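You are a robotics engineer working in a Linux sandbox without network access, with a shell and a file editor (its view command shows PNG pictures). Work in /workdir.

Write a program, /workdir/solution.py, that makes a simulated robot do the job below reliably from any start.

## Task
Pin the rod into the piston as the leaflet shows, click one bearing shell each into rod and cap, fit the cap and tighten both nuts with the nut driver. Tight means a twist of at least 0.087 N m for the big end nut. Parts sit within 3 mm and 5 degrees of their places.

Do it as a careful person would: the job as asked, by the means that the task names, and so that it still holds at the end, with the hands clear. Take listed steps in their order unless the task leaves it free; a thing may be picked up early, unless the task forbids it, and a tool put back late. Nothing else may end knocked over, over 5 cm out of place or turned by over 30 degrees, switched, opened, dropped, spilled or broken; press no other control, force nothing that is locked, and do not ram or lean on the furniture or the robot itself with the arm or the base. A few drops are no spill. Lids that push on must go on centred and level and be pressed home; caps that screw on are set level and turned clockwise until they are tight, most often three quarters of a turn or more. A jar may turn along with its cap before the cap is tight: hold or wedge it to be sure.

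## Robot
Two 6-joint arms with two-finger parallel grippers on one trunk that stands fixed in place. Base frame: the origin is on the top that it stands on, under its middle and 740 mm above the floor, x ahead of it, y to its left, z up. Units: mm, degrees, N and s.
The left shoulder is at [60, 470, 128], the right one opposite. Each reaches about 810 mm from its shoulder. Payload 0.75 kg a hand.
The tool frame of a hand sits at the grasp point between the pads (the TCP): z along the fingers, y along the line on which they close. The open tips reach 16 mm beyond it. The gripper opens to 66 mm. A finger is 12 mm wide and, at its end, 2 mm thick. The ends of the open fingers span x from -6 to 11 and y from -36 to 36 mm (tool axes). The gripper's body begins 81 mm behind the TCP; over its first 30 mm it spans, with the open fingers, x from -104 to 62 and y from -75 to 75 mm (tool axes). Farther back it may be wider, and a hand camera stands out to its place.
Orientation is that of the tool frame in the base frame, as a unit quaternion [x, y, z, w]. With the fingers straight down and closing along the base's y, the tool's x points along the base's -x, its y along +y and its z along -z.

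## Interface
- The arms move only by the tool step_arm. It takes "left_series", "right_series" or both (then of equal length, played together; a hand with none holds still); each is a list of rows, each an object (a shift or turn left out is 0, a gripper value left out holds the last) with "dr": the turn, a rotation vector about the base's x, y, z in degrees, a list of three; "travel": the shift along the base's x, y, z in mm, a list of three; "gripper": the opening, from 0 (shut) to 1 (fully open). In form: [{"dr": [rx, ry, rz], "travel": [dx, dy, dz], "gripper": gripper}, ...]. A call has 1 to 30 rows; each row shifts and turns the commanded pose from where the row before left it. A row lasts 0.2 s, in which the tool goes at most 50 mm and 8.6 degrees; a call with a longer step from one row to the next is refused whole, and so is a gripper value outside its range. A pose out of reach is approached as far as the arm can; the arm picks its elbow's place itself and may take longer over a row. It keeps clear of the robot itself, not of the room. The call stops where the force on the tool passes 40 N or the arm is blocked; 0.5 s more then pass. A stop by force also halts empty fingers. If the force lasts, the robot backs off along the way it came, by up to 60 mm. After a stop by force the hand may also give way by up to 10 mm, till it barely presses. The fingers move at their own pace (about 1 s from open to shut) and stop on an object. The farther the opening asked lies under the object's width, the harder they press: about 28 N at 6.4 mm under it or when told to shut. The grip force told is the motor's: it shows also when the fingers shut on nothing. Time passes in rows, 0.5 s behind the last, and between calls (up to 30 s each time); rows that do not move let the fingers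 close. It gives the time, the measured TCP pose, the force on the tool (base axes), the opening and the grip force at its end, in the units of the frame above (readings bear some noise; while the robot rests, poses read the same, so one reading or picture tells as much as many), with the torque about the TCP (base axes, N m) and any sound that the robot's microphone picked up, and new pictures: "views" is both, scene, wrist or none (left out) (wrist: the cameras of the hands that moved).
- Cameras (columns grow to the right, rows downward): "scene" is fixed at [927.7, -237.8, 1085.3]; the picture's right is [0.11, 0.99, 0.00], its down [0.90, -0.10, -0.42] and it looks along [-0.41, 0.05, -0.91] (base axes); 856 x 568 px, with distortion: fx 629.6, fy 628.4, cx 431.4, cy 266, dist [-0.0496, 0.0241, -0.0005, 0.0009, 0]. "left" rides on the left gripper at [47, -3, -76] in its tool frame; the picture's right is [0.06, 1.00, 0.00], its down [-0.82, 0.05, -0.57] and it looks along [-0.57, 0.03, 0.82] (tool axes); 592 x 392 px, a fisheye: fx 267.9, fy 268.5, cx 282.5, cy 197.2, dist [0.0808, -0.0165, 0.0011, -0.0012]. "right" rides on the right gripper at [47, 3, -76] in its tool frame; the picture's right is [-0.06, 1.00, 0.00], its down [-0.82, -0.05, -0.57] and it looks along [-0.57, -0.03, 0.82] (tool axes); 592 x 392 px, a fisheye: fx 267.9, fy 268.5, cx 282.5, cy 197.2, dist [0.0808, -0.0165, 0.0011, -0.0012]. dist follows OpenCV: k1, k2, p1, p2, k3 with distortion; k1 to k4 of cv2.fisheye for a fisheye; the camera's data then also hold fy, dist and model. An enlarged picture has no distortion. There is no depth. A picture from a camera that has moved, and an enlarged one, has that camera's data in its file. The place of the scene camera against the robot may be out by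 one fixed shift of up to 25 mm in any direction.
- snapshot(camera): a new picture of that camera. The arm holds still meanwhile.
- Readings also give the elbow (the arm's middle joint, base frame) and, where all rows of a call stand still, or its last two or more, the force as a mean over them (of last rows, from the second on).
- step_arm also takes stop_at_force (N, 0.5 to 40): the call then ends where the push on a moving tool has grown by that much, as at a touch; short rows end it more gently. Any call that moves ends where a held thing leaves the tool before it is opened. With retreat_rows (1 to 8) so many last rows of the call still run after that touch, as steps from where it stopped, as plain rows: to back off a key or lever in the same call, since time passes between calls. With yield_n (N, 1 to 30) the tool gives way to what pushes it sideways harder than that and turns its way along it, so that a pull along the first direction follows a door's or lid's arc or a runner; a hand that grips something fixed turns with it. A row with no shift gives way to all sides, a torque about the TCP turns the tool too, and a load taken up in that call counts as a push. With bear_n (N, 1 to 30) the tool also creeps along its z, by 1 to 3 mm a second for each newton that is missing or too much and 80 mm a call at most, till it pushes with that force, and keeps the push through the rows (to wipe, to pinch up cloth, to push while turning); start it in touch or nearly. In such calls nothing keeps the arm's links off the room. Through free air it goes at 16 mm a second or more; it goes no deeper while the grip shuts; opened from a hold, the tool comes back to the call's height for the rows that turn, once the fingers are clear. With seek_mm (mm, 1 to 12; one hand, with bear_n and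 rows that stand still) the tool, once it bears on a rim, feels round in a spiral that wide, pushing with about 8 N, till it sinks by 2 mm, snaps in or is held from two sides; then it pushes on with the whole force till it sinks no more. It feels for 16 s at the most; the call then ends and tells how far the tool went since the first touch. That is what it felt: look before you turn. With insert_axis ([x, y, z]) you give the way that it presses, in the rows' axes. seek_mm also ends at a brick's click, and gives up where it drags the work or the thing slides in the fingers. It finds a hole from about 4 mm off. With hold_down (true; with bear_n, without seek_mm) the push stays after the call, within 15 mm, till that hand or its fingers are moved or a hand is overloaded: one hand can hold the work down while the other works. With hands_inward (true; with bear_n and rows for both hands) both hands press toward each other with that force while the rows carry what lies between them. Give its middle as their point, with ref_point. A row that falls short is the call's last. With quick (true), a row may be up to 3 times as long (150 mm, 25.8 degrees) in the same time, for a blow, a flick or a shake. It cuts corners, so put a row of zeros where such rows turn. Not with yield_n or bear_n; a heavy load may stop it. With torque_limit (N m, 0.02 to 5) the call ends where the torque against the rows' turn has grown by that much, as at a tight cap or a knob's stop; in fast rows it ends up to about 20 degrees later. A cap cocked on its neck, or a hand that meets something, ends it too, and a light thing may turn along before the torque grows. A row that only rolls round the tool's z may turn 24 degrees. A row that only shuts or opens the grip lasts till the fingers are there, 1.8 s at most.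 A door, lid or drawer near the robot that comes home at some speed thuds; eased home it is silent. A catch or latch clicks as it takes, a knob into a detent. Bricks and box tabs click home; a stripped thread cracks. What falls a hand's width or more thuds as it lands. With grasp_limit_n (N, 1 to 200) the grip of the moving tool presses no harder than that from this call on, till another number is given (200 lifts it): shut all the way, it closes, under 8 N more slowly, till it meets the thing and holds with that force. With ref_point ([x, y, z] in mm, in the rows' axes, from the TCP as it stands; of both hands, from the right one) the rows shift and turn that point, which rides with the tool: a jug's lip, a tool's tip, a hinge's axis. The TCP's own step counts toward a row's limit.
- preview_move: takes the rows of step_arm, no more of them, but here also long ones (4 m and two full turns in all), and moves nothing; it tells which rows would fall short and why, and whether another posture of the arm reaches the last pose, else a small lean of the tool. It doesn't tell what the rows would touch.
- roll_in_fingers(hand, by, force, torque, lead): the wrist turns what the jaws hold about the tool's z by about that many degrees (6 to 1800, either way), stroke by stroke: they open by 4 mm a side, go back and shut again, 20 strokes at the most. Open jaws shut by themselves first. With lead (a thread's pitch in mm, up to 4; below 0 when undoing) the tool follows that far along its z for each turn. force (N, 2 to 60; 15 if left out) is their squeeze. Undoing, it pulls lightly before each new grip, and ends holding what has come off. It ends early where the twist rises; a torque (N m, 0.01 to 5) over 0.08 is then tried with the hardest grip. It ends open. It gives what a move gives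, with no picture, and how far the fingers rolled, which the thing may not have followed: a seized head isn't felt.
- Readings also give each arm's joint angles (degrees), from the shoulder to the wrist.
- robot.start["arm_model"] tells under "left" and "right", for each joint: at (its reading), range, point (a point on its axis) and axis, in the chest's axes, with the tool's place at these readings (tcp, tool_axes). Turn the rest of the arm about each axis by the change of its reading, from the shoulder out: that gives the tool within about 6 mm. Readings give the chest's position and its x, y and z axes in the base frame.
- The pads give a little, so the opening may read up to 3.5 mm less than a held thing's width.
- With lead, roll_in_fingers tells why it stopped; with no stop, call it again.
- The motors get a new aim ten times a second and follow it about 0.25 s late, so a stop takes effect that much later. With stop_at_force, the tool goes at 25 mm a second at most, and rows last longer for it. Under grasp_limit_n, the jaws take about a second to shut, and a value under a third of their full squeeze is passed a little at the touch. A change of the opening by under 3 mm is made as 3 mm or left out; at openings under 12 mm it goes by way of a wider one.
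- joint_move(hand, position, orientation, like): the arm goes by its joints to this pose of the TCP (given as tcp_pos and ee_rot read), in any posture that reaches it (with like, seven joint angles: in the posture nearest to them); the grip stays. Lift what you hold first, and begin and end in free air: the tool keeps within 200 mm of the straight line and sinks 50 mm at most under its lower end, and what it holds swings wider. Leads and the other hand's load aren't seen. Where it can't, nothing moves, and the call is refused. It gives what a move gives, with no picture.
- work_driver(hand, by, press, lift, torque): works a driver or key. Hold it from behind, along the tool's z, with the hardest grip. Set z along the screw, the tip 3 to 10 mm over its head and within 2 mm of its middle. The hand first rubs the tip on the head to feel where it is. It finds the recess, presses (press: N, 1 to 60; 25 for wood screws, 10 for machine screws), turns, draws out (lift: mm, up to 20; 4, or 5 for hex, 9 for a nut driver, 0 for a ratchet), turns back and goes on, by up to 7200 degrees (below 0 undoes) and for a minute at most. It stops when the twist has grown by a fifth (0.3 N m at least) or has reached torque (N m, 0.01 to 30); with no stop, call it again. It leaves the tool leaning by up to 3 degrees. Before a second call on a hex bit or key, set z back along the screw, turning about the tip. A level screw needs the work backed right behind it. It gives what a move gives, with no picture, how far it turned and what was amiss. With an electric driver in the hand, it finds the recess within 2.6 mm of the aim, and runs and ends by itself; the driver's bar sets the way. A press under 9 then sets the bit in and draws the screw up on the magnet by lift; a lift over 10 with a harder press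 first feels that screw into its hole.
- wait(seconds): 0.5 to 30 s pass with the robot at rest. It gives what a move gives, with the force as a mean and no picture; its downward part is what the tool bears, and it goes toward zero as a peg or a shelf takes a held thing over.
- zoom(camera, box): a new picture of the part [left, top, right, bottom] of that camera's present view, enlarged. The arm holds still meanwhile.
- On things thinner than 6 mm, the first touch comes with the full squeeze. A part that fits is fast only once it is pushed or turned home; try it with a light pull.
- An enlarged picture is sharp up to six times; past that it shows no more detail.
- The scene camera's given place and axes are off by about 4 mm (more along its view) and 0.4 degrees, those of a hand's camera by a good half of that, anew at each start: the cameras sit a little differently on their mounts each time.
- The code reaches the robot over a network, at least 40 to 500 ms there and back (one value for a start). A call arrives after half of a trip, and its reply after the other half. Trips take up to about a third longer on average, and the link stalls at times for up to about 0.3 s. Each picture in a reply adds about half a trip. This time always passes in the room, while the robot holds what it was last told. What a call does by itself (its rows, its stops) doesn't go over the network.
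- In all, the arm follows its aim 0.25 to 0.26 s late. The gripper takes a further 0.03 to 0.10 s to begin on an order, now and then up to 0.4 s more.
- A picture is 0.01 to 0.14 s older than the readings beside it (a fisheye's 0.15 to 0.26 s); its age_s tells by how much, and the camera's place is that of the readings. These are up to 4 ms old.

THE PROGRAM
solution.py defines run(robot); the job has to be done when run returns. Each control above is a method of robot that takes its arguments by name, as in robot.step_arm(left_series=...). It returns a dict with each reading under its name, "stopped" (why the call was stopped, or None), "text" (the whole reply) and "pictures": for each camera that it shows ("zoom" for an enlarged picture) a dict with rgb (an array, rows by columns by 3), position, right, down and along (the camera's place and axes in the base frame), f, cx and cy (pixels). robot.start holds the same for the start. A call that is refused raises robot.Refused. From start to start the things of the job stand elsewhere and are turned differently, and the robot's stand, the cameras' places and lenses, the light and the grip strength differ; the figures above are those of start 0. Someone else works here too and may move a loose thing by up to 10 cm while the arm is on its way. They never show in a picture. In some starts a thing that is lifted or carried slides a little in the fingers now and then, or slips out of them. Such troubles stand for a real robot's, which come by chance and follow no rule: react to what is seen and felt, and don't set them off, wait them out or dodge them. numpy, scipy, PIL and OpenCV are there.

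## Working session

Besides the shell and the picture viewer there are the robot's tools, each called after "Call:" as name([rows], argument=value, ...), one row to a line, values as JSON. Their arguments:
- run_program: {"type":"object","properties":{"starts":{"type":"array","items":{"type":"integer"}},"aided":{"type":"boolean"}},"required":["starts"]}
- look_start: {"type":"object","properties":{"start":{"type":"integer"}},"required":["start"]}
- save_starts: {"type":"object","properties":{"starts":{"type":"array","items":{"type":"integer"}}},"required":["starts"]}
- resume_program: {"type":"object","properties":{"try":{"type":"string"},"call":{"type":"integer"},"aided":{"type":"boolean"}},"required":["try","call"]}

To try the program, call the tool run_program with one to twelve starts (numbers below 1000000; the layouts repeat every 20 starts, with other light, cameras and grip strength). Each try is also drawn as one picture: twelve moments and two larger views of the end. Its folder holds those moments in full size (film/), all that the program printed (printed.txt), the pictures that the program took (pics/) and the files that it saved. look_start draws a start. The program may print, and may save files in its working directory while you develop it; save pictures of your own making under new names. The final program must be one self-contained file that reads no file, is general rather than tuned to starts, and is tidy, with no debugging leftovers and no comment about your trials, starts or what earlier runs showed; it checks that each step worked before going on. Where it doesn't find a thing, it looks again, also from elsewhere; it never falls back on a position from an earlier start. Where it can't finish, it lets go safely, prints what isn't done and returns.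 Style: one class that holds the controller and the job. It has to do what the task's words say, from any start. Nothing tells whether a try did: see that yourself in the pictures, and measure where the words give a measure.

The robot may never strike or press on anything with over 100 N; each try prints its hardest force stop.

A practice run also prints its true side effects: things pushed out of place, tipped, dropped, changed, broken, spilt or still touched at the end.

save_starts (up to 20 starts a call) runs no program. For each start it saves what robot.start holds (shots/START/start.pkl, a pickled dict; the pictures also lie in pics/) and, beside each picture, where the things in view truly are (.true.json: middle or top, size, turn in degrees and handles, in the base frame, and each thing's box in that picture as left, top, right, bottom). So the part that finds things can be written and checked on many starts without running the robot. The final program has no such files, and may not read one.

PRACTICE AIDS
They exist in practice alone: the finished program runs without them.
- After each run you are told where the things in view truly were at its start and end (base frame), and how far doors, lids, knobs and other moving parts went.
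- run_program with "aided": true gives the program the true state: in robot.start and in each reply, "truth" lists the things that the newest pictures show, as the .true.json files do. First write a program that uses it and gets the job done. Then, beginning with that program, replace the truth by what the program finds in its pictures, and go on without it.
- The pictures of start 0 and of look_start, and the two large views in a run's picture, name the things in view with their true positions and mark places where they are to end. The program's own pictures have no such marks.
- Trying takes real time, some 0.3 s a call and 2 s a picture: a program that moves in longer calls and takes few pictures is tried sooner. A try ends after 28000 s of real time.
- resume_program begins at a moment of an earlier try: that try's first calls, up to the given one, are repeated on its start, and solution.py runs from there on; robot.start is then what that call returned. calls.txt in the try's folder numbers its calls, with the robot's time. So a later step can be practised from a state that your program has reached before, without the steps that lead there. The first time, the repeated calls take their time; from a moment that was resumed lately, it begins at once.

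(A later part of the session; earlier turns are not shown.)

```bash
cd /workdir && cat src/c_fit.py src/d_arm.py
```

```text
# ---------------------------------------------------------------- fitting things to pictures
# Things form a tree: each has a pose in the frame of its parent (None is the world) and a shape. A view
# is a picture with the name of what carries its camera and the camera's pose on that.

def lineage(things, name):
    return [] if name is None else [name] + lineage(things, things[name].parent)


def world_pose(things, name):
    return functools.reduce(np.matmul, [things[n].pose for n in lineage(things, name)[::-1]], np.eye(4))


def spread(shift, turn):
    """A covariance from the doubts in mm and in degrees, each one number or three."""
    return np.diag(np.r_[np.broadcast_to(shift, 3), np.broadcast_to(turn, 3)].astype(float) ** 2)


def carried(T):
    """The matrix that turns a small twist in a frame into the same move, told in the frame T of it."""
    R = T[:3, :3].T
    out = np.kron(np.eye(2), R)
    out[:3, 3:] = R @ np.cross(np.eye(3), T[:3, 3]).T * np.pi / 180
    return out


def edge_rows(views, things, free, used, spacing):
    """For each view, the model edges that it should show and how they move with the free things."""
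    names = [name for name in things if things[name].shape is not None]
    places = {name: world_pose(things, name) for name in things}
    out = []
    for view in views:
        camera = places[view.carrier] @ view.mount
        bodies = [(things[n].shape if n in used else blind(things[n].shape), places[n]) for n in names]
        rows = []
        for name, index in zip(names, visible_edges(view.picture, camera, bodies, spacing)):
            if not len(index):
                continue
            shape, L = things[name].shape, inv(camera) @ places[name]
            pixels, normals = edge_pixels(view.picture, L, shape, index)
            local, points = apply(L, shape.points[index]), apply(places[name], shape.points[index])
            slope = np.stack([((project(view.picture, local + 0.01 * e) - pixels) * normals).sum(1) * 100
                              for e in camera[:3, :3]], 1)
            J = [np.zeros((len(index), 0))]
            for mover in free:
                sign = (mover in lineage(things, name)) - (mover in lineage(things, view.carrier))
                R, arm = places[mover][:3, :3], points - places[mover][:3, 3]
                J += [sign * slope @ R, sign * np.cross(arm, slope) @ R * np.pi / 180]
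            rows.append((pixels, normals, np.concatenate(J, 1), np.full(len(index), name, object)))
        if rows:
            out.append((view.picture, *map(np.concatenate, zip(*rows))))
    return out


def edge_evidence(rows, reach):
    """The edges found near the model's: offsets, how good each is, the Jacobian and the owners."""
    found = [edge_candidates(picture, pixels, normals, reach, 3 + reach // 8) for picture, pixels, normals, _, _ in rows]
    offsets, strength = map(np.concatenate, zip(*found))
    quality = np.minimum(strength / 3.5, 1) ** 2 * (strength / np.maximum(strength.max(1, keepdims=True), 1e-6)) ** 0.3
    return offsets, quality, np.concatenate([r[3] for r in rows]), np.concatenate([r[4] for r in rows])


def settle_on_edges(offsets, quality, J, starts, widths, pull, stiffness):
    """Robust fits from several starts at once, against a prior at pull: moves, scores and precisions."""
    x, every = starts, np.arange(len(J))
    outer = (J[:, :, None] * J[:, None, :]).reshape(len(J), -1)
    offsets, quality = offsets.astype(np.float32), quality.astype(np.float32)
    for share in (0.5, 0.3, 0.2, 0.12, 0.07, 0.03, 0, 0):
        scale = np.maximum(share * widths, 1.1).astype(np.float32)
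        miss = (offsets - (x @ J.T).astype(np.float32)[:, :, None]) / scale[:, None]
        weight = quality / (1 + miss * miss) ** 2
        chosen = weight.argmax(2)
        weight = weight.max(2)
        trust = weight / (3 * scale ** 2)
        precision = (trust @ outer).reshape(len(x), J.shape[1], -1) + stiffness
        x = np.linalg.solve(precision, ((trust * offsets[every, chosen]) @ J + stiffness @ pull)[..., None])[..., 0]
    return x, weight.sum(1) / 2 - ((x - pull) @ stiffness * (x - pull)).sum(1) / 2, precision


def fit(views, things, free, prior, used, seed=0, tries=40):
    """Fits the free things to the pictures' edges; prior is the covariance of their twists, each in its own frame.

    Only the edges of the used things count, and a seed above 0 begins at a random place. Returns the poses, their
    twists and covariance, a score and, for each used thing, the share and the number of edge points that met an edge.
    """
    stiffness, doubt, dice = np.linalg.inv(prior), prior, np.random.default_rng(seed)
    expected = {name: things[name].pose for name in free}
    things = {name: Record(**vars(thing)) for name, thing in things.items()}
    result = Record(covariance=prior, score=0.0, match={})
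    if seed:
        doubt = prior / 2
        for name, twist in zip(free, dice.multivariate_normal(np.zeros(len(prior)), prior).reshape(-1, 2, 3)):
            things[name].pose = things[name].pose @ pose(*twist)
    for _ in range(5):
        rows = edge_rows(views, things, free, used, 4.0)
        if not rows:
            break
        J = np.concatenate([r[3] for r in rows])
        widths = np.sqrt((J @ doubt * J).sum(1))
        reach = int(np.clip(2.5 * np.percentile(widths, 80), 4, 48))
        offsets, quality, J, owners = edge_evidence(rows, reach)
        pull = np.concatenate([twist_of(inv(things[name].pose) @ expected[name]) for name in free])
        starts = dice.multivariate_normal(np.zeros(len(pull)), doubt, tries if reach > 5 else 1, check_valid="ignore")
        starts[0] = 0
        moves, scores, precisions = settle_on_edges(offsets, quality, J, starts, widths, pull, stiffness)
        best = scores.argmax()
        for k, name in enumerate(free):
            things[name].pose = things[name].pose @ pose(*moves[best, 6 * k:6 * k + 6].reshape(2, 3))
        met = ((np.abs(offsets - (J @ moves[best])[:, None]) < 1.3) & (quality > 0.25)).any(1)
        result = Record(covariance=np.linalg.inv(precisions[best]), score=float(scores[best]),
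                        match={name: (float(met[owners == name].mean()), int(met[owners == name].sum()))
                               for name in set(owners)})
        if reach <= 6 and np.percentile(np.abs(J @ moves[best]), 90) < 1.5:
            break
        doubt = 0.05 * doubt + 0.05 * np.outer(moves[best], moves[best]) + result.covariance
    result.poses = {name: things[name].pose for name in free}
    result.twists = np.concatenate([twist_of(inv(expected[name]) @ things[name].pose) for name in free])
    return result


def edge_maps(picture, tolerance):
    """For eight directions, how clearly an edge with that normal passes near each pixel."""
    tones = edge_image(picture)
    gx, gy = (cv2.Sobel(tones, cv2.CV_32F, *order) / 8 for order in ((1, 0), (0, 1)))
    xx, xy, yy = (cv2.GaussianBlur(p.mean(2), (0, 0), 1) for p in (gx * gx, gx * gy, gy * gy))
    maps = []
    for angle in np.arange(8) * np.pi / 8:
        c, s = np.float32([np.cos(angle), np.sin(angle)])
        power = np.maximum(c * c * xx + 2 * c * s * xy + s * s * yy, 0)
        edge = np.minimum(np.sqrt(power) / 6, 1) * (power / (xx + yy + 0.5)) ** 5
        edge = cv2.GaussianBlur(cv2.dilate(edge, np.ones((2 * tolerance + 1,) * 2)), (0, 0), 0.6 * tolerance + 0.3)
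        edge = edge - 0.7 * cv2.blur(edge, (12 * tolerance + 13,) * 2)
        edge[[0, -1]], edge[:, [0, -1]] = 0, 0
        maps.append(edge)
    return np.array(maps)


def search_plane(picture, camera, shape, base, xs, ys, yaws, tolerance, count, covers=(), points=200):
    """The best few places for a shape that stands at pose(x, y, yaw) @ base, in a picture without distortion."""
    maps = edge_maps(picture, tolerance)
    height, width = maps.shape[1:]
    K = np.array([[picture["f"], 0, picture["cx"]], [0, picture.get("fy", picture["f"]), picture["cy"]], [0, 0, 1]])
    grid = np.stack(np.meshgrid(xs, ys, [0]), -1).reshape(-1, 3).astype(float)
    middle = grid.mean(0)
    offsets = ((grid - middle) @ camera[:3, :3] @ K.T).astype(np.float32)
    everywhere = dict(picture, rgb=np.zeros((9999, 9999, 0)), cx=5000, cy=5000)
    scores = []
    for yaw in yaws:
        T = pose(middle, (0, 0, yaw)) @ base
        index = visible_edges(everywhere, camera, [(shape, T), *covers], 2.0 * tolerance)[0]
        index = index[::len(index) // points + 1]
        normals = edge_pixels(picture, inv(camera) @ T, shape, index)[1]
        bins = np.round(np.arctan2(normals[:, 1], normals[:, 0]) * 8 / np.pi).astype(int) % 8
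        u, v, w = (apply(inv(camera) @ T, shape.points[index]) @ K.T).astype(np.float32).T[:, :, None] + offsets.T[:, None]
        w = np.maximum(w, 1)
        column, row = (u / w + 0.5).clip(0, width - 1).astype(int), (v / w + 0.5).clip(0, height - 1).astype(int)
        scores.append(maps[bins[:, None], row, column].sum(0) / max(len(index), 1))
    scores = np.array(scores).reshape(len(yaws), len(ys), len(xs))
    peaks = np.argwhere(scores == maximum_filter(scores, 5))
    peaks = peaks[np.argsort(-scores[tuple(peaks.T)])[:count]]
    return [(pose((xs[i], ys[j], 0), (0, 0, yaws[k])) @ base, float(scores[k, j, i])) for k, j, i in peaks]


def straightened(picture):
    """The scene picture without its lens distortion."""
    K = np.array([[picture["f"], 0, picture["cx"]], [0, picture.get("fy", picture["f"]), picture["cy"]], [0, 0, 1]])
    flat = {key: value for key, value in picture.items() if key not in ("dist", "model", "tones")}
    return dict(flat, rgb=cv2.undistort(np.ascontiguousarray(picture["rgb"]), K, np.array(picture.get("dist", np.zeros(5)))))


# ---------------------------------------------------------------- the arms
# A posture is six joint angles in degrees, told as for the right arm. Functions of postures take any number of them.

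SIDES = ("left", "right")
OTHER = {"left": "right", "right": "left"}
SHOULDERS = {"left": np.array([60.0, 470, 128]), "right": np.array([60.0, -470, 128])}
ELBOW, FOREARM, HAND_LENGTH = np.array([60.0, 0, 300]), 300.0, 199.7
JOINT_RANGE = np.array([(-150, 150), (-95, 64), (33, 165), (-168, 168), (12, 112), (-168, 168)], float)
JOINT_SIGNS = {"left": np.array([-1, 1, 1, -1, 1, -1]), "right": np.ones(6)}
LEVERS = np.array([9, 9, 7, 3, 4, 2.0])
COMPLIANCE = np.array([0.55, 0.2, 0.18, 0.73, 0.39, 2.6])
ARM_BOXES = [np.array([(-20, 20, -20, 20, 60, 280), (-25, 90, -35, 35, 270, 335)], float),
             np.array([(-25, 25, -25, 25, 0, 170), (-32, 32, -32, 32, 170, 320)], float)]
ROOM_BOXES = np.array([(-70, 70, -70, 70, 0, 900), (-300, 480, -1100, -640, 0, 320)], float)
FOOT_BOXES = np.array([(-100, 100, -100, 100, -128, -90), (-55, 55, -55, 55, -90, 45)], float)


def spin(axis, angles):
    """Poses that are turned about axis 0, 1 or 2, one for each angle."""
    c, s = np.cos(np.radians(angles)), np.sin(np.radians(angles))
    i, j = (axis + 1) % 3, (axis + 2) % 3
    out = np.zeros(np.shape(c) + (4, 4)) + np.eye(4)
    out[..., i, i], out[..., i, j], out[..., j, i], out[..., j, j] = c, -s, s, c
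    return out


def links(side, posture):
    """The poses of upper arm, forearm and tool in the base frame."""
    q = np.asarray(posture, float).T
    upper = pose(SHOULDERS[side]) @ spin(2, q[0]) @ spin(1, q[1])
    fore = upper @ pose(ELBOW) @ spin(1, q[2])
    return upper, fore, fore @ pose(FOREARM * Z) @ spin(2, q[3]) @ spin(1, q[4]) @ spin(2, q[5]) @ pose(HAND_LENGTH * Z)


def tool_pose(side, posture):
    return links(side, posture)[2]


def jacobian(side, posture):
    """The tool's twist, in its own axes, for a degree of each joint."""
    back = inv(tool_pose(side, posture))
    return np.array([twist_of(back @ T) * 100 for T in tool_pose(side, posture + 0.01 * np.eye(6))]).T


def posture_for(side, T):
    """The posture that gives the tool this pose in the base frame, with a straight elbow where it is too far."""
    x, y, z = (T[..., :3, 3] - HAND_LENGTH * T[..., :3, 2] - SHOULDERS[side]).T
    upper, offset = norm(ELBOW), np.degrees(np.arctan2(ELBOW[0], ELBOW[2]))
    bend = np.arccos(np.clip((x * x + y * y + z * z - upper ** 2 - FOREARM ** 2) / (2 * upper * FOREARM), -1, 1))
    lean = np.arctan2(np.hypot(x, y), z) - np.arctan2(FOREARM * np.sin(bend), upper + FOREARM * np.cos(bend))
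    heading, lean, bend = np.degrees([np.arctan2(y, x), lean, bend])
    W = spin(1, -lean - bend) @ spin(2, -heading) @ T
    wrist = np.degrees([np.arctan2(W[..., 1, 2], W[..., 0, 2]), np.arccos(W[..., 2, 2].clip(-1, 1)),
                        np.arctan2(W[..., 2, 1], -W[..., 2, 0])])
    return np.array([heading, lean - offset, bend + offset, *wrist]).T


def joint_room(posture):
    """How many degrees the nearest joint is from the end of its range."""
    return np.minimum(posture - JOINT_RANGE[:, 0], JOINT_RANGE[:, 1] - posture).min(-1)


def sag(posture):
    """How far the joints hang beyond their command under the arm's weight."""
    upper, fore, tool = (T[..., :3, :3] for T in links("right", posture))
    hand, across = tool @ [-0.1, 0, 1], upper[..., 1]
    axes = Z, across, across, fore[..., 2], unit(np.cross(fore[..., 2], tool[..., 2])), tool[..., 2]
    loads = (hand, upper @ [0.21, 0, 0.83] + 0.56 * fore[..., 2] + 0.13 * hand, 0.44 * fore[..., 2] + 0.09 * hand,
             0.43 * hand, 0.23 * hand, 1.7 * hand)
    return np.stack([np.cross(load, axis)[..., 2] for axis, load in zip(axes, loads)], -1)


def slack(posture, moves):
    """How far the command has to lead each joint to get it through its friction, on moves of this size."""
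    full = [0.15, 0.28, 0.48, 0.19, 0.23, 0.18] + np.abs(sag(posture)) * [0, 0.5, 0, 0.2, 0, 0]
    return full - [-0.02, 0.12, 0.16, 0.16, 0.15, 0.1] * np.exp(-np.abs(moves) / [0.15, 0.2, 0.3, 0.3, 0.3, 0.3])


def give(side, posture, force, point=PAD):
    """How far the joints give under a force, told in the tool's axes, on a point of the tool."""
    return COMPLIANCE * (jacobian(side, posture).T @ np.r_[force * 0.0573, np.cross(point, force) / 1000])


def read_pose(reply, side):
    return pose(reply[side + "_tcp_pos"], Rotation.from_quat(reply[side + "_ee_rot"]).as_rotvec(degrees=True))


def read_posture(reply, side):
    """The joint readings, made finer by the reading of the tool's pose."""
    q = np.delete(np.array(reply[side + "_joint angles"], float), 2) * JOINT_SIGNS[side]
    weights = 1 / np.array([0.1, 0.1, 0.1, 0.04, 0.04, 0.04])
    miss = twist_of(inv(tool_pose(side, q)) @ read_pose(reply, side))
    return q + np.linalg.lstsq(np.r_[jacobian(side, q) * weights[:, None], np.eye(6) / 0.04],
                               np.r_[miss * weights, np.zeros(6)], rcond=None)[0]


# ---------------------------------------------------------------- keeping clear

def box_points(boxes, step):
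    """Points all over the faces of boxes."""
    out = []
    for box in boxes:
        grid = np.stack(np.meshgrid(*[np.linspace(a, b, int((b - a) / step) + 2) for a, b in box.reshape(3, 2)]), -1)
        grid = grid.reshape(-1, 3)
        out.append(grid[np.isclose(np.repeat(grid, 2, 1), box).any(1)])
    return np.concatenate(out)


def bundled(points, pads, size=16):
    """A body of points, each with a padding, sorted into small bundles that can be passed over when far."""
    groups = [np.arange(len(points))]
    while max(map(len, groups)) > size:
        group = groups.pop(int(np.argmax([len(g) for g in groups])))
        groups += np.array_split(group[np.argsort(points[group, np.ptp(points[group], axis=0).argmax()])], 2)
    index = np.array([np.resize(g, size) for g in groups])
    points, pads = points[index].astype(np.float32), np.broadcast_to(pads, len(points))[index].astype(np.float32)
    centres = points.mean(1)
    return Record(points=points, pads=pads, centres=centres,
                  radii=(np.linalg.norm(points - centres[:, None], axis=2) + pads).max(1))


@functools.cache
def hand_body(gap):
    """The hand, padded the more the farther from the fingertips."""
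    heights = np.r_[16.1, 13:-10:-3, -12:-77:-6]
    sections = np.array(FINGER_SECTIONS)[::-1]
    sections = np.array([heights] + [np.interp(heights, sections[:, 0], sections[:, k]) for k in range(1, 5)]).T
    points = [box_points([np.array([x0, x1, gap / 2 + y0, gap / 2 + y1, z, z])], 4 if z > -12 else 9)
              for z, x0, x1, y0, y1 in sections]
    points = np.unique(np.concatenate(points), axis=0)
    points = np.r_[points, points * [1, -1, 1], box_points(PALM_BOXES, 16)]
    return bundled(points, 0.045 * (PAD[2] - points[:, 2]))


ARM_BODIES = [bundled(box_points(boxes, 22), 8.0) for boxes in ARM_BOXES]


def obstacles(placed):
    """(pose, boxes) pairs as the ways into each box's own frame and its half sizes."""
    boxes = [(T, box.reshape(3, 2)) for T, some in placed for box in np.asarray(some, float).reshape(-1, 6)]
    return Record(back=np.array([inv(T @ pose(box.mean(1))) for T, box in boxes], np.float32)[:, :3],
                  half=np.array([np.ptp(box, axis=1) / 2 for _, box in boxes], np.float32))


def box_distance(points, half):
    beyond = np.abs(points) - half
    outside = np.maximum(beyond, 0)
    inside = np.minimum(np.maximum(np.maximum(beyond[..., 0], beyond[..., 1]), beyond[..., 2]), 0)
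    return np.sqrt(np.einsum("...i,...i", outside, outside)) + inside


def clearance(poses, body, boxes, far):
    """How near a body comes to the boxes at each of its poses, up to the distance far."""
    local = boxes.back @ poses.reshape(-1, 1, 4, 4).astype(np.float32)
    out = np.full(len(local), float(far))
    middle = body.centres.mean(0)
    size = (np.linalg.norm(body.centres - middle, axis=1) + body.radii).max()
    n, b = np.nonzero(box_distance(local[..., :3] @ middle + local[..., 3], boxes.half) < size + far)
    R, shift, half = local[n, b, :, :3].transpose(0, 2, 1), local[n, b, None, :, 3], boxes.half[b, None]
    k, c = np.nonzero(box_distance(body.centres @ R + shift, half) < body.radii + far)
    np.minimum.at(out, n[k], (box_distance(body.points[c] @ R[k] + shift[k], half[k]) - body.pads[c]).min(1))
    return out


OWN_FOREARM = obstacles([(np.eye(4), (-25, 25, -25, 25, 0, 215))])


def arm_clearance(side, postures, base, boxes, far):
    """How near the links of an arm on this base come to the boxes, or its hand to them."""
    upper, fore, tool = links(side, np.atleast_2d(postures))
    return np.min([clearance(base @ upper, ARM_BODIES[0], boxes, far), clearance(base @ fore, ARM_BODIES[1], boxes, far),
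                   clearance(np.linalg.solve(fore, tool), hand_body(66), OWN_FOREARM, max(far - 20, 0)) + 20], 0)


def between(a, b, step):
    """Postures from a to b, without a, about step mm apart."""
    return np.linspace(a, b, int(norm((b - a) * LEVERS) / step) + 2)[1:]


def plan_path(start, goal, room, margin):
    """Postures between which the arm can go straight and keep the margin (less near ends that have less), or None."""
    ends = np.array([start, goal])
    have = room(ends) - 0.5
    dice = np.random.default_rng(0)

    def free_part(a, b):
        way = between(a, b, 14)
        away = np.linalg.norm((way[:, None] - ends) * LEVERS, axis=2)
        good = room(way) >= np.minimum(margin, (have + 0.15 * np.maximum(away - 25, 0)).min(1))
        return way if good.all() else way[:good.argmin()]

    def free(a, b):
        way = free_part(a, b)
        return len(way) and np.allclose(way[-1], b)

    def grow(tree, aim):
        near = min(tree, key=lambda path: norm((path[-1] - aim) * LEVERS))
        way = free_part(near[-1], aim)
        arrived = len(way) and np.allclose(way[-1], aim)
        if len(way) > 2 or arrived:
            tree.append(near + [way[-1 if arrived else -2]])
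        return arrived

    trees = [[start]], [[goal]]
    path = [start, goal] if free(start, goal) else None
    for count in range(400 * (path is None)):
        tree, other = trees[count % 2], trees[1 - count % 2]
        aim = start + (goal - start) * dice.random() + dice.normal(size=6) * (40 + count) / np.sqrt(LEVERS * 3)
        aim = (aim - [0, 15, 0, 0, 0, 0]).clip(*JOINT_RANGE.T)
        grow(tree, aim)
        if len(tree) > 1 and grow(other, tree[-1][-1]):
            path = trees[0][-1] + trees[1][-1][-2::-1]
            break
    for _ in range(30 * (path is not None and len(path) > 2)):
        i, j = np.sort(dice.choice(len(path) - 1, 2, replace=False))
        a, b = (path[k] + (path[k + 1] - path[k]) * share
                for k, share in zip((i, j), dice.uniform(-0.3, 1.3, 2).clip(0, 1)))
        if free(a, b):
            path = path[:i + 1] + [a, b] + path[j + 1:]
    return path
```

```bash
cd /workdir && cat src/e_job.py
```

```text
# ---------------------------------------------------------------- the job

PARTS = ("piston", "rod", "pin", "cap", "shell 1", "shell 2", "driver", "nut 1", "nut 2")
HOME_DOUBTS = {"piston": spread((0.3, 0.3, 0.1), (0.1, 0.1, 1)), "rod": spread((0.7, 0.7, 0.2), (0.4, 0.4, 1.5)),
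               "pin": spread((1.5, 0.2, 0.2), (0.01, 0.2, 0.2)), "cap": spread((0.8, 0.8, 0.2), (1, 0.3, 1.5)),
               "shell 1": spread((0.8, 0.2, 0.2), (2, 1, 1)), "shell 2": spread((0.8, 0.2, 0.2), (2, 1, 1)),
               "driver": spread((0.5, 0.5, 0.1), (0.7, 0.7, 5))}
ARM_DOUBTS = {"base": spread((15, 15, 3), (0.4, 0.4, 1)), "joints": spread((1, 0.6, 0.6), (3.5, 2.2, 3.5)),
              "rest": spread(0.4, (0.17, 0.17, 0.3)), "camera": spread(2.2, 0.2)}
PARKING = {"left": np.array([-25.0, -20, 90, 0, 100, 0]), "right": np.array([25.0, -20, 90, 0, 100, 0])}
LEAST_MOVES = np.array([0.12, 0.15, 0.25, 0.45, 0.3, 0.45])
MOVE_NOISE = spread(0.45, 0.13)
FRICTION_DOUBT = np.diag([0.01, 0.04, 0.04, 0.04, 0.04, 0.04, 0.03, 0.05, 0.06, 0.04, 0.04, 0.04]) ** 2
FINGERTIPS = np.array([PAD + [0, 8, 0], PAD - [0, 8, 0], PAD - 15 * Z])


class Unfinished(Exception):
    """A step could not be done."""


def hand_poses(point, tilt, heading, roll=0, depth=5):
    """Poses of the tool whose pads have the point so deep between them, for each tilt from straight down."""
    out = spin(2, heading) @ spin(1, 180 - np.asarray(tilt, float)) @ spin(2, roll) @ pose(depth * Z - PAD)
    out[..., :3, 3] += point
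    return out


def grips(width, gap, points, tilts, headings, depth=3, rolls=(0, 180), turns=(np.eye(4),)):
    """Ways to hold a thing, in its own frame: how wide it is there, how far to open and the poses of the tool."""
    poses = np.array([hand_poses(*choice, depth) for choice in itertools.product(points, tilts, headings, rolls)])
    return Record(width=width, gap=gap, depth=depth, poses=(np.array(turns)[:, None] @ poses).reshape(-1, 4, 4))


def clash(first, first_poses, second, second_poses):
    """How much each pair of grips on one thing gets in each other's way."""
    boxes = obstacles([(np.eye(4), hand_boxes(first.gap))])
    relative = np.linalg.inv(first_poses)[:, None] @ second_poses
    return short_of(clearance(relative, hand_body(second.gap), boxes, 6), 6, 1.5).reshape(len(first_poses), -1)


def between_pads(held, scale=1.0):
    """The doubt about a thing that the fingers hold at this pose."""
    C = carried(inv(pose(PAD - 4 * Z)) @ held)
    return C @ spread((0.7, 0.2, 0.7), (1.2, 2.5, 0.8)) @ C.T * scale ** 2


def backed(T, distance):
    """The pose of a tool that has backed away along its fingers."""
    return T @ pose(-distance * Z)


def short_of(have, want, scale):
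    return (np.maximum(want - have, 0) / scale) ** 2


class PistonJob:
    """Drives the two arms and builds the piston and rod."""

    def __init__(self, robot):
        self.robot = robot
        self.lenses = robot.start["pictures"]
        self.models = {"board": board_model(), "leaflet": leaflet_model(), "piston": piston_model(), "rod": rod_model(),
                       "pin": pin_model(), "cap": cap_model(), "shell 1": shell_model(), "shell 2": shell_model(),
                       "driver": driver_model(), "nut 1": nut_model(), "nut 2": nut_model()}
        self.things = {name: Record(pose=pose(place), parent=None, shape=self.models[name].shape)
                       for name, place in {"board": (0, 0, 0), **HOMES}.items()}
        doubts = {**dict.fromkeys((*PARTS, "scene camera"), spread(1, 1)), **HOME_DOUBTS,
                  **{f"{side} {key}": doubt for side in SIDES for key, doubt in ARM_DOUBTS.items()}}
        self.slots = {name: slice(6 * k, 6 * k + 6) for k, name in enumerate(doubts)}
        self.doubt = block_diag(*doubts.values())
        self.arms = {}
        for side in SIDES:
            posture = read_posture(robot.start, side)
            self.arms[side] = Record(posture=posture, command=tool_pose(side, posture - sag(posture)), base=np.eye(4),
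                                     offsets=np.zeros(6), rest=np.zeros(6), bias=np.zeros(6), play=np.zeros(6),
                                     friction_doubt=FRICTION_DOUBT)
            self.things[side] = Record(pose=np.eye(4), parent=None, shape=None)
            self.things[side + " camera"] = Record(pose=CAMERA_MOUNTS[side], parent=side, shape=None)
        self.take_in(robot.start)

    # ------------------------------------------------------------ what is known, and how well

    def take_in(self, reply):
        for side, arm in self.arms.items():
            self.note_posture(side, read_posture(reply, side))
            arm.gap, arm.force = reply[side + "_finger_gap"], np.array(reply[side + "_ft_force"])
            self.things[side].shape = hand_shape(round(arm.gap))
        self.looked = False
        return reply

    def note_posture(self, side, posture):
        """What the arm's model leaves unexplained is forgotten as the arm moves on."""
        arm, slot = self.arms[side], self.slots[side + " rest"]
        kept = np.exp(-norm((posture - arm.posture) * LEVERS) / 200)
        self.doubt[slot] *= kept
        self.doubt[:, slot] *= kept
        self.doubt[slot, slot] += (1 - kept ** 2) * ARM_DOUBTS["rest"]
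        arm.posture, arm.rest = posture, arm.rest * kept
        kept = kept ** 0.25
        arm.bias, arm.play = arm.bias * kept, arm.play * kept
        arm.friction_doubt = kept ** 2 * arm.friction_doubt + (1 - kept ** 2) * FRICTION_DOUBT
        self.things[side].pose = self.true_pose(side, posture)

    def true_pose(self, side, posture):
        arm = self.arms[side]
        return arm.base @ tool_pose(side, posture + arm.offsets) @ pose(*arm.rest.reshape(2, 3))

    def posture(self, side, T):
        """The readings at which the tool truly has this pose."""
        arm = self.arms[side]
        return posture_for(side, inv(arm.base) @ T @ inv(pose(*arm.rest.reshape(2, 3)))) - arm.offsets

    def where(self, name):
        return world_pose(self.things, name)

    def holder(self, name):
        """The hand that carries a thing, or None."""
        return next((side for side in SIDES if side in lineage(self.things, name)), None)

    def twist_rows(self, name):
        """How the twist of a thing or a tool depends on all that is in doubt."""
        rows = np.zeros((6, len(self.doubt)))
        if name in SIDES:
            posture = self.arms[name].posture + self.arms[name].offsets
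            rows[:, self.slots[name + " base"]] = carried(tool_pose(name, posture))
            rows[:, self.slots[name + " joints"]] = jacobian(name, posture)
            name += " rest"
        rows[:, self.slots[name]] = np.eye(6)
        return rows

    def learn(self, result):
        """Takes in what a fit found out about its free things."""
        rows = np.concatenate([self.twist_rows(name) for name in result.poses])
        prior = rows @ self.doubt @ rows.T
        gain = np.linalg.solve(prior, rows @ self.doubt).T
        self.doubt = self.doubt - gain @ (prior - result.covariance) @ gain.T
        self.doubt = (self.doubt + self.doubt.T) / 2
        step = {name: (gain @ result.twists)[slot] for name, slot in self.slots.items()}
        for name in set(step) & set(self.things):
            self.things[name].pose = self.things[name].pose @ pose(*step[name].reshape(2, 3))
        for side, arm in self.arms.items():
            arm.base = arm.base @ pose(*step[side + " base"].reshape(2, 3))
            arm.offsets, arm.rest = arm.offsets + step[side + " joints"], arm.rest + step[side + " rest"]
            self.things[side].pose = self.true_pose(side, arm.posture)

    def put(self, name, T, doubt, parent=None):
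        """Notes that a thing has this pose on its parent, or in the world."""
        self.things[name] = Record(pose=T, parent=parent, shape=self.models[name].shape if name in self.models else None)
        slot = self.slots[name]
        self.doubt[slot], self.doubt[:, slot] = 0, 0
        self.doubt[slot, slot] = doubt

    def unsettle(self, name, doubt):
        """Notes that a thing may have shifted."""
        self.doubt[self.slots[name], self.slots[name]] += doubt

    # ------------------------------------------------------------ looking

    def survey(self):
        """Finds the board and the leaflet with the scene camera."""
        picture = straightened(self.robot.snapshot(camera="scene")["pictures"]["scene"])
        camera, views = camera_pose(picture), [Record(picture=picture, carrier="scene camera", mount=np.eye(4))]
        things = {name: thing for name, thing in self.things.items() if name in self.models}
        found = []
        for board, _ in search_plane(picture, camera, things["board"].shape, np.eye(4), np.arange(280, 700, 10),
                                     np.arange(-240, 241, 10), np.arange(-75, 76, 3), 3, 4):
            things["scene camera"] = Record(pose=inv(board) @ camera, parent=None, shape=None)
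            C = carried(things["scene camera"].pose)
            found.append(fit(views, things, ["scene camera"], C @ spread(12, (0.4, 0.4, 2)) @ C.T + spread(1, 0.3), set(things)))
        best = max(found, key=lambda result: result.score)
        self.put("scene camera", best.poses["scene camera"], 4 * best.covariance)
        things["scene camera"] = self.things["scene camera"]
        board = camera @ inv(things["scene camera"].pose)
        for side, arm in self.arms.items():
            arm.base = inv(pose(board[:3, 3] * [1, 1, 0], turn_of(board) * Z))
            self.things[side].pose = self.true_pose(side, arm.posture)
        found, C, shape = [], carried(LEAFLET_LEAN), self.models["leaflet"].shape
        for T, _ in search_plane(picture, things["scene camera"].pose, shape, LEAFLET_LEAN, np.arange(-460, -200, 8),
                                 np.arange(-260, 261, 8), np.arange(-30, 31, 2), 2, 6):
            things["leaflet"] = Record(pose=T, parent=None, shape=shape)
            found.append(fit(views, things, ["leaflet"], C @ spread((6, 6, 0.5), (0.1, 0.1, 1.5)) @ C.T, {"leaflet"}))
        self.things["leaflet"] = Record(pose=max(found, key=lambda result: result.score).poses["leaflet"],
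                                        parent=None, shape=shape)

    def find_mount(self, side, picture):
        """Learns from the hand's own fingers where its camera sits."""
        camera = side + " camera"
        things = {side: Record(pose=np.eye(4), parent=None, shape=finger_lines(self.arms[side].gap)),
                  camera: self.things[camera]}
        slot = self.slots[camera]
        result = fit([Record(picture=picture, carrier=camera, mount=np.eye(4))], things, [camera],
                     self.doubt[slot, slot], {side}, tries=100)
        if result.match[side][0] > 0.7:
            self.learn(result)
            self.unsettle(camera, spread(0.12, 0.02))

    def view(self, camera, points=None):
        """A new picture of a camera, enlarged on these points of the world."""
        lens = self.lenses[camera]
        if points is None:
            picture = self.robot.snapshot(camera=camera)["pictures"][camera]
        else:
            size = np.array(lens["rgb"].shape[1::-1])
            pixels = project(lens, apply(inv(self.where(camera + " camera")), points)).clip(0, size)
            half = np.maximum(np.ptp(pixels, axis=0).max() / 2 + 6, size / 12 if camera == "scene" else 55)
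            half = np.minimum(half, size / 2 if camera == "scene" else 170)
            middle = ((pixels.min(0) + pixels.max(0)) / 2).clip(half, size - half)
            box = np.r_[middle - half, middle + half].round().astype(int).tolist()
            picture = self.robot.zoom(camera=camera, box=box)["pictures"]["zoom"]
        return Record(picture=picture, carrier=camera + " camera", mount=np.eye(4))

    def corners(self, name):
        return apply(self.where(name), box_points(self.models[name].boxes, 999))

    def match(self, views, names, marks, seeds):
        """Fits the named things, and the cameras to the marks; the share tells how well the worst of them shows."""
        seen = [*names, *(view.carrier for view in views)]
        free = list(dict.fromkeys(link for name in seen for link in lineage(self.things, name)))
        rows = np.concatenate([self.twist_rows(name) for name in free])
        prior, best = rows @ self.doubt @ rows.T, None
        for seed in range(seeds):
            result = fit(views, self.things, free, prior, {*names, *marks}, seed)
            best = result if best is None or result.score > best.score else best
            met = np.array([best.match.get(name, (0, 0)) for name in names or marks])
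            best.share = met[:, 0].min() if names else met[:, 1].sum() / max(sum(met[:, 1] / met[:, 0].clip(0.01)), 1)
            if best.share > 0.75:
                break
        return best

    def recognise(self, views, names, marks=("board",), least=0.6):
        """Learns from the views if the named things all show as they should; returns those that do not."""
        for name in names:
            self.unsettle(name, spread(0.06, 0.06))
        result = self.match(views, names, marks, 6)
        if result.share > least:
            self.learn(result)
        return [name for name in names if result.match.get(name, (0, 0))[0] <= least]

    def rediscover(self, views, name, poses, doubt, parent=None, least=0.66):
        """Tries these poses for a thing, and takes the best if it shows as it should."""
        before, known, found = self.things.get(name), self.doubt.copy(), []
        for T in poses:
            self.put(name, T, doubt(T), parent)
            found.append((self.match(views, [name], ("board",), 1), T))
        found = [(result, T) for result, T in found if result.share > least]
        if found:
            result, T = max(found, key=lambda pair: pair[0].share * np.sqrt(pair[0].match[name][1]))
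            self.put(name, T, doubt(T), parent)
            self.learn(result)
            self.unsettle(name, doubt(T) / 4)
        else:
            self.things[name], self.doubt = before, known
        return bool(found)

    def find_in_hand(self, name):
        """Looks for a thing that has slid or turned between the pads."""
        side, held = self.things[name].parent, self.things[name].pose
        view = self.view(side, apply(self.things[side].pose, box_points(np.array([(-45, 45, -35, 35, -15, 45)]), 99)))
        plane, slides = pose(PAD - 4 * Z, (90, 0, 0)), np.arange(-20, 21, 1.0)
        found = search_plane(view.picture, inv(plane) @ self.things[side + " camera"].pose, self.models[name].shape,
                             inv(plane) @ held, slides, slides, np.arange(-60, 61, 3), 2, 12,
                             [(self.things[side].shape, inv(plane))])
        return self.rediscover([view], name, [held] + [plane @ T for T, _ in found], lambda T: between_pads(T, 2), side)

    def look(self, cameras, names, points=None, **options):
        """Takes enlarged pictures of the named things and learns where they are; tells whether they were there."""
        if self.looked:
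            self.take_in(self.robot.wait(seconds=0.5))
        self.looked = True
        points = np.concatenate([self.corners(name) for name in names]) if points is None else points
        views = [self.view(camera, points) for camera in cameras]
        astray = self.recognise(views, names, **options)
        for name in astray:
            if self.things[name].parent in SIDES:
                self.find_in_hand(name)
            else:
                self.unsettle(name, spread(1.2, 1.5))
        return not (astray and self.recognise(views, names, **options))

    # ------------------------------------------------------------ moving

    def play(self, side, commands, gap=None, **options):
        """Sends commanded postures as rows; returns the last reply, early if a call was stopped."""
        arm, rows = self.arms[side], []
        for T in tool_pose(side, np.array(commands)):
            travel, turn = T[:3, 3] - arm.command[:3, 3], turn_of(T @ inv(arm.command))
            count = int(max(norm(travel) / 48, norm(turn) / 8.3)) + 1
            travel, turn = np.round(travel / count, 1), np.round(turn / count, 2)
            still = norm(travel) < 0.15 and norm(turn) < 0.025
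            rows += [{} if still else {"travel": travel.tolist(), "dr": turn.tolist()} for _ in range(count)]
            if not still:
                arm.command = pose(arm.command[:3, 3] + count * travel, turn_of(pose(turn=count * turn) @ arm.command))
        if gap is not None:
            rows[0]["gripper"] = float(np.clip(gap / 66, 0, 1))
        for part in np.array_split(rows, -(-len(rows) // 30)):
            reply = self.take_in(self.robot.step_arm(**{side + "_series": list(part)}, **options))
            if reply["stopped"]:
                arm.command = tool_pose(side, arm.posture)
                break
        return reply

    def commands(self, side, way):
        """The commands that bring the joints to these postures in turn, in spite of their sag and friction."""
        arm = self.arms[side]
        moves = np.diff(np.r_[[arm.posture], way], axis=0)
        return way - sag(way) + arm.bias + np.sign(moves) * (slack(way, moves) + arm.play)

    def adapt(self, side, aim, moves):
        """Learns about sag and friction from how near a move through free air came to its aim."""
        arm, back = self.arms[side], np.linalg.inv(jacobian(side, aim))
        noise = back @ MOVE_NOISE @ back.T + np.diag(np.where(np.abs(moves) > 0.5 * LEAST_MOVES, 0.02, 0.15) ** 2)
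        rows = np.c_[np.eye(6), np.diag(np.sign(moves))]
        gain = np.linalg.solve(rows @ arm.friction_doubt @ rows.T + noise, rows @ arm.friction_doubt).T
        step = gain @ (aim - arm.posture).clip(-1, 1)
        arm.bias, arm.play = arm.bias + step[:6], arm.play + step[6:]
        arm.friction_doubt = arm.friction_doubt - gain @ rows @ arm.friction_doubt + 0.03 * FRICTION_DOUBT

    def follow(self, side, corners, step, **options):
        """Goes through these postures at about step mm a row, easing in and out."""
        corners = np.array([self.arms[side].posture, *corners])
        lengths = np.r_[0, np.cumsum(np.linalg.norm(np.diff(corners, axis=0) * LEVERS, axis=1))]
        share = np.linspace(0, 1, int(lengths[-1] / step * 1.3) + 2)[1:]
        share = share - 0.12 * np.sin(2 * np.pi * share)
        way = np.array([np.interp(share * lengths[-1], lengths, joint) for joint in corners.T]).T
        return self.play(side, self.commands(side, way), **options)

    def command(self, side, posture):
        """Gives the joints a new command close to the last; this is more exact than rows are."""
        arm, T = self.arms[side], tool_pose(side, posture)
        if joint_room(posture) > 0:
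            try:
                like = np.insert(posture * JOINT_SIGNS[side], 2, 0).tolist()
                reply = self.take_in(self.robot.joint_move(hand=side, position=T[:3, 3].tolist(), like=like,
                                                           orientation=Rotation.from_matrix(T[:3, :3]).as_quat().tolist()))
                arm.command = tool_pose(side, arm.posture) if reply["stopped"] else T
                return reply
            except self.robot.Refused:
                pass
        return self.play(side, np.linspace(posture_for(side, arm.command), posture, 3)[1:], yield_n=30)

    def move(self, side, goal, push=None):
        """A short, straight move of the tool to a pose, through free air or with a push (N) on what it meets."""
        aim = self.posture(side, goal)
        moves = aim - self.arms[side].posture
        lead = 0 if push is None else give(side, aim, push @ goal[:3, :3])
        reply = self.command(side, self.commands(side, aim[None])[0] + lead)
        if push is None and not reply["stopped"]:
            self.adapt(side, aim, moves)
        return reply

    def bear(self, side, push=0 * Z, point=PAD):
        """Lets the arm rest where it is, or push from there with a point of the tool."""
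        arm = self.arms[side]
        lead = give(side, arm.posture, push @ self.things[side].pose[:3, :3], point)
        return self.command(side, arm.posture - sag(arm.posture) + arm.bias + lead)

    def miss(self, side, goal, points):
        """How far these points of the tool are, in the world, from where they are at the goal."""
        return apply(self.things[side].pose, points) - apply(goal, points)

    def settle(self, side, goal, way, tolerance=0.5, points=FINGERTIPS, tries=5):
        """Comes to a pose along a way, again and again till the points lie close to their places across that way."""
        arm, way = self.arms[side], unit(way)
        for attempt in range(tries):
            aim = self.posture(side, goal)
            moves = aim - self.posture(side, pose(-3 * way) @ goal)
            moves = np.where(moves < 0, -1, 1) * np.maximum(np.abs(moves), LEAST_MOVES)
            if attempt or (goal - self.things[side].pose)[:3, 3] @ way < 5:
                self.move(side, self.true_pose(side, aim - moves))
            self.move(side, goal)
            miss = self.miss(side, goal, points)
            miss = np.linalg.norm(miss - 0.6 * np.outer(miss @ way, way), axis=1).max()
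            if miss < tolerance * (1 + 0.12 * attempt):
                break
        return miss

    def fingers(self, side, gap, force=200):
        """Opens or shuts the fingers; returns their gap."""
        self.take_in(self.robot.step_arm(**{side + "_series": [{"gripper": float(np.clip(gap / 66, 0, 1))}]},
                                         grasp_limit_n=force))
        return self.arms[side].gap

    # ------------------------------------------------------------ keeping clear

    def surroundings(self, side, without=()):
        """The boxes that this arm has to keep out of."""
        other, base = OTHER[side], self.arms[side].base
        placed = [(self.where(name), self.models[name].boxes) for name in self.things if name in self.models
                  and self.holder(name) != side and not set(without) & set(lineage(self.things, name))]
        placed += [(base, ROOM_BOXES), (base @ pose(SHOULDERS[other]), FOOT_BOXES)]
        if other not in without:
            arm = self.arms[other]
            placed += [(arm.base @ T, boxes) for T, boxes in zip(links(other, arm.posture + arm.offsets), ARM_BOXES)]
            placed.append((self.things[other].pose, hand_boxes(arm.gap)))
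        return obstacles(placed)

    def travel(self, side, goal, gap=None, margin=20, **options):
        """Goes to a pose or a posture through free air."""
        arm, boxes = self.arms[side], self.surroundings(side)
        bodies = [(np.eye(4), hand_body(round(width))) for width in {arm.gap, arm.gap if gap is None else gap}]
        bodies += [(inv(self.things[side].pose) @ self.where(name), bundled(box_points(self.models[name].boxes, 9), 0.0))
                   for name in PARTS if name in self.things and self.holder(name) == side]

        def room(postures):
            tools = self.true_pose(side, postures)
            return np.min([arm_clearance(side, postures + arm.offsets, arm.base, boxes, margin + 1)]
                          + [clearance(tools @ T, body, boxes, margin + 1) for T, body in bodies], 0)

        goal = goal if goal.ndim == 1 else self.posture(side, goal)
        path = room(goal[None])[0] > 0.5 and joint_room(goal) > 0 and (
            plan_path(arm.posture, goal, room, margin) or plan_path(arm.posture, goal, room, margin / 3))
        if not path:
            raise Unfinished(f"there is no free way for the {side} arm")
        if self.follow(side, path[1:], 45, gap=gap, **options)["stopped"]:
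            raise Unfinished(f"the {side} arm met something on its way")

    def park(self, side):
        if norm(self.arms[side].posture - PARKING[side]) > 5:
            self.travel(side, PARKING[side], margin=30)

    def strain(self, side, poses, gap, without=(), want=3, limit=60):
        """How awkward each pose of the tool is: near the end of a joint's range, or near something."""
        arm, boxes = self.arms[side], self.surroundings(side, (OTHER[side], *without))
        postures = self.posture(side, poses)
        room = joint_room(postures)
        cost = short_of(room, 9, 5) + short_of(room, 1, 0.15)
        near = cost < limit
        if near.any():
            cost[near] += short_of(clearance(poses[near], hand_body(gap), boxes, want), want, want / 3.75)
            near = cost < limit
        if near.any():
            cost[near] += short_of(arm_clearance(side, postures[near] + arm.offsets, arm.base, boxes, 18), 18, 6)
        return cost

    def calibrate(self, side):
        """Learns how the arm's readings are off, from a few views of the board."""
        arm, dice = self.arms[side], np.random.default_rng(1)
        for distance, swing, roll in ((230, 0, 0), (200, 35, 30), (170, -35, -30), (150, 0, 0)):
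            spot = np.array([-20, 60 if side == "left" else -60, 70])
            out = spot - apply(arm.base, SHOULDERS[side])
            heading = np.degrees(np.arctan2(out[1], out[0])) + swing + dice.normal(0, 12, 200)
            poses = hand_poses(spot, dice.uniform(15, 60, 200), heading, roll) @ pose((distance / 3, 0, -distance))
            cost = self.strain(side, poses, 66) + short_of(clearance(poses, hand_body(66), self.surroundings(side), 45), 45, 8)
            self.travel(side, poses[cost.argmin()], margin=35)
            self.recognise([self.view(side)], (), ("board", *HOMES))
```

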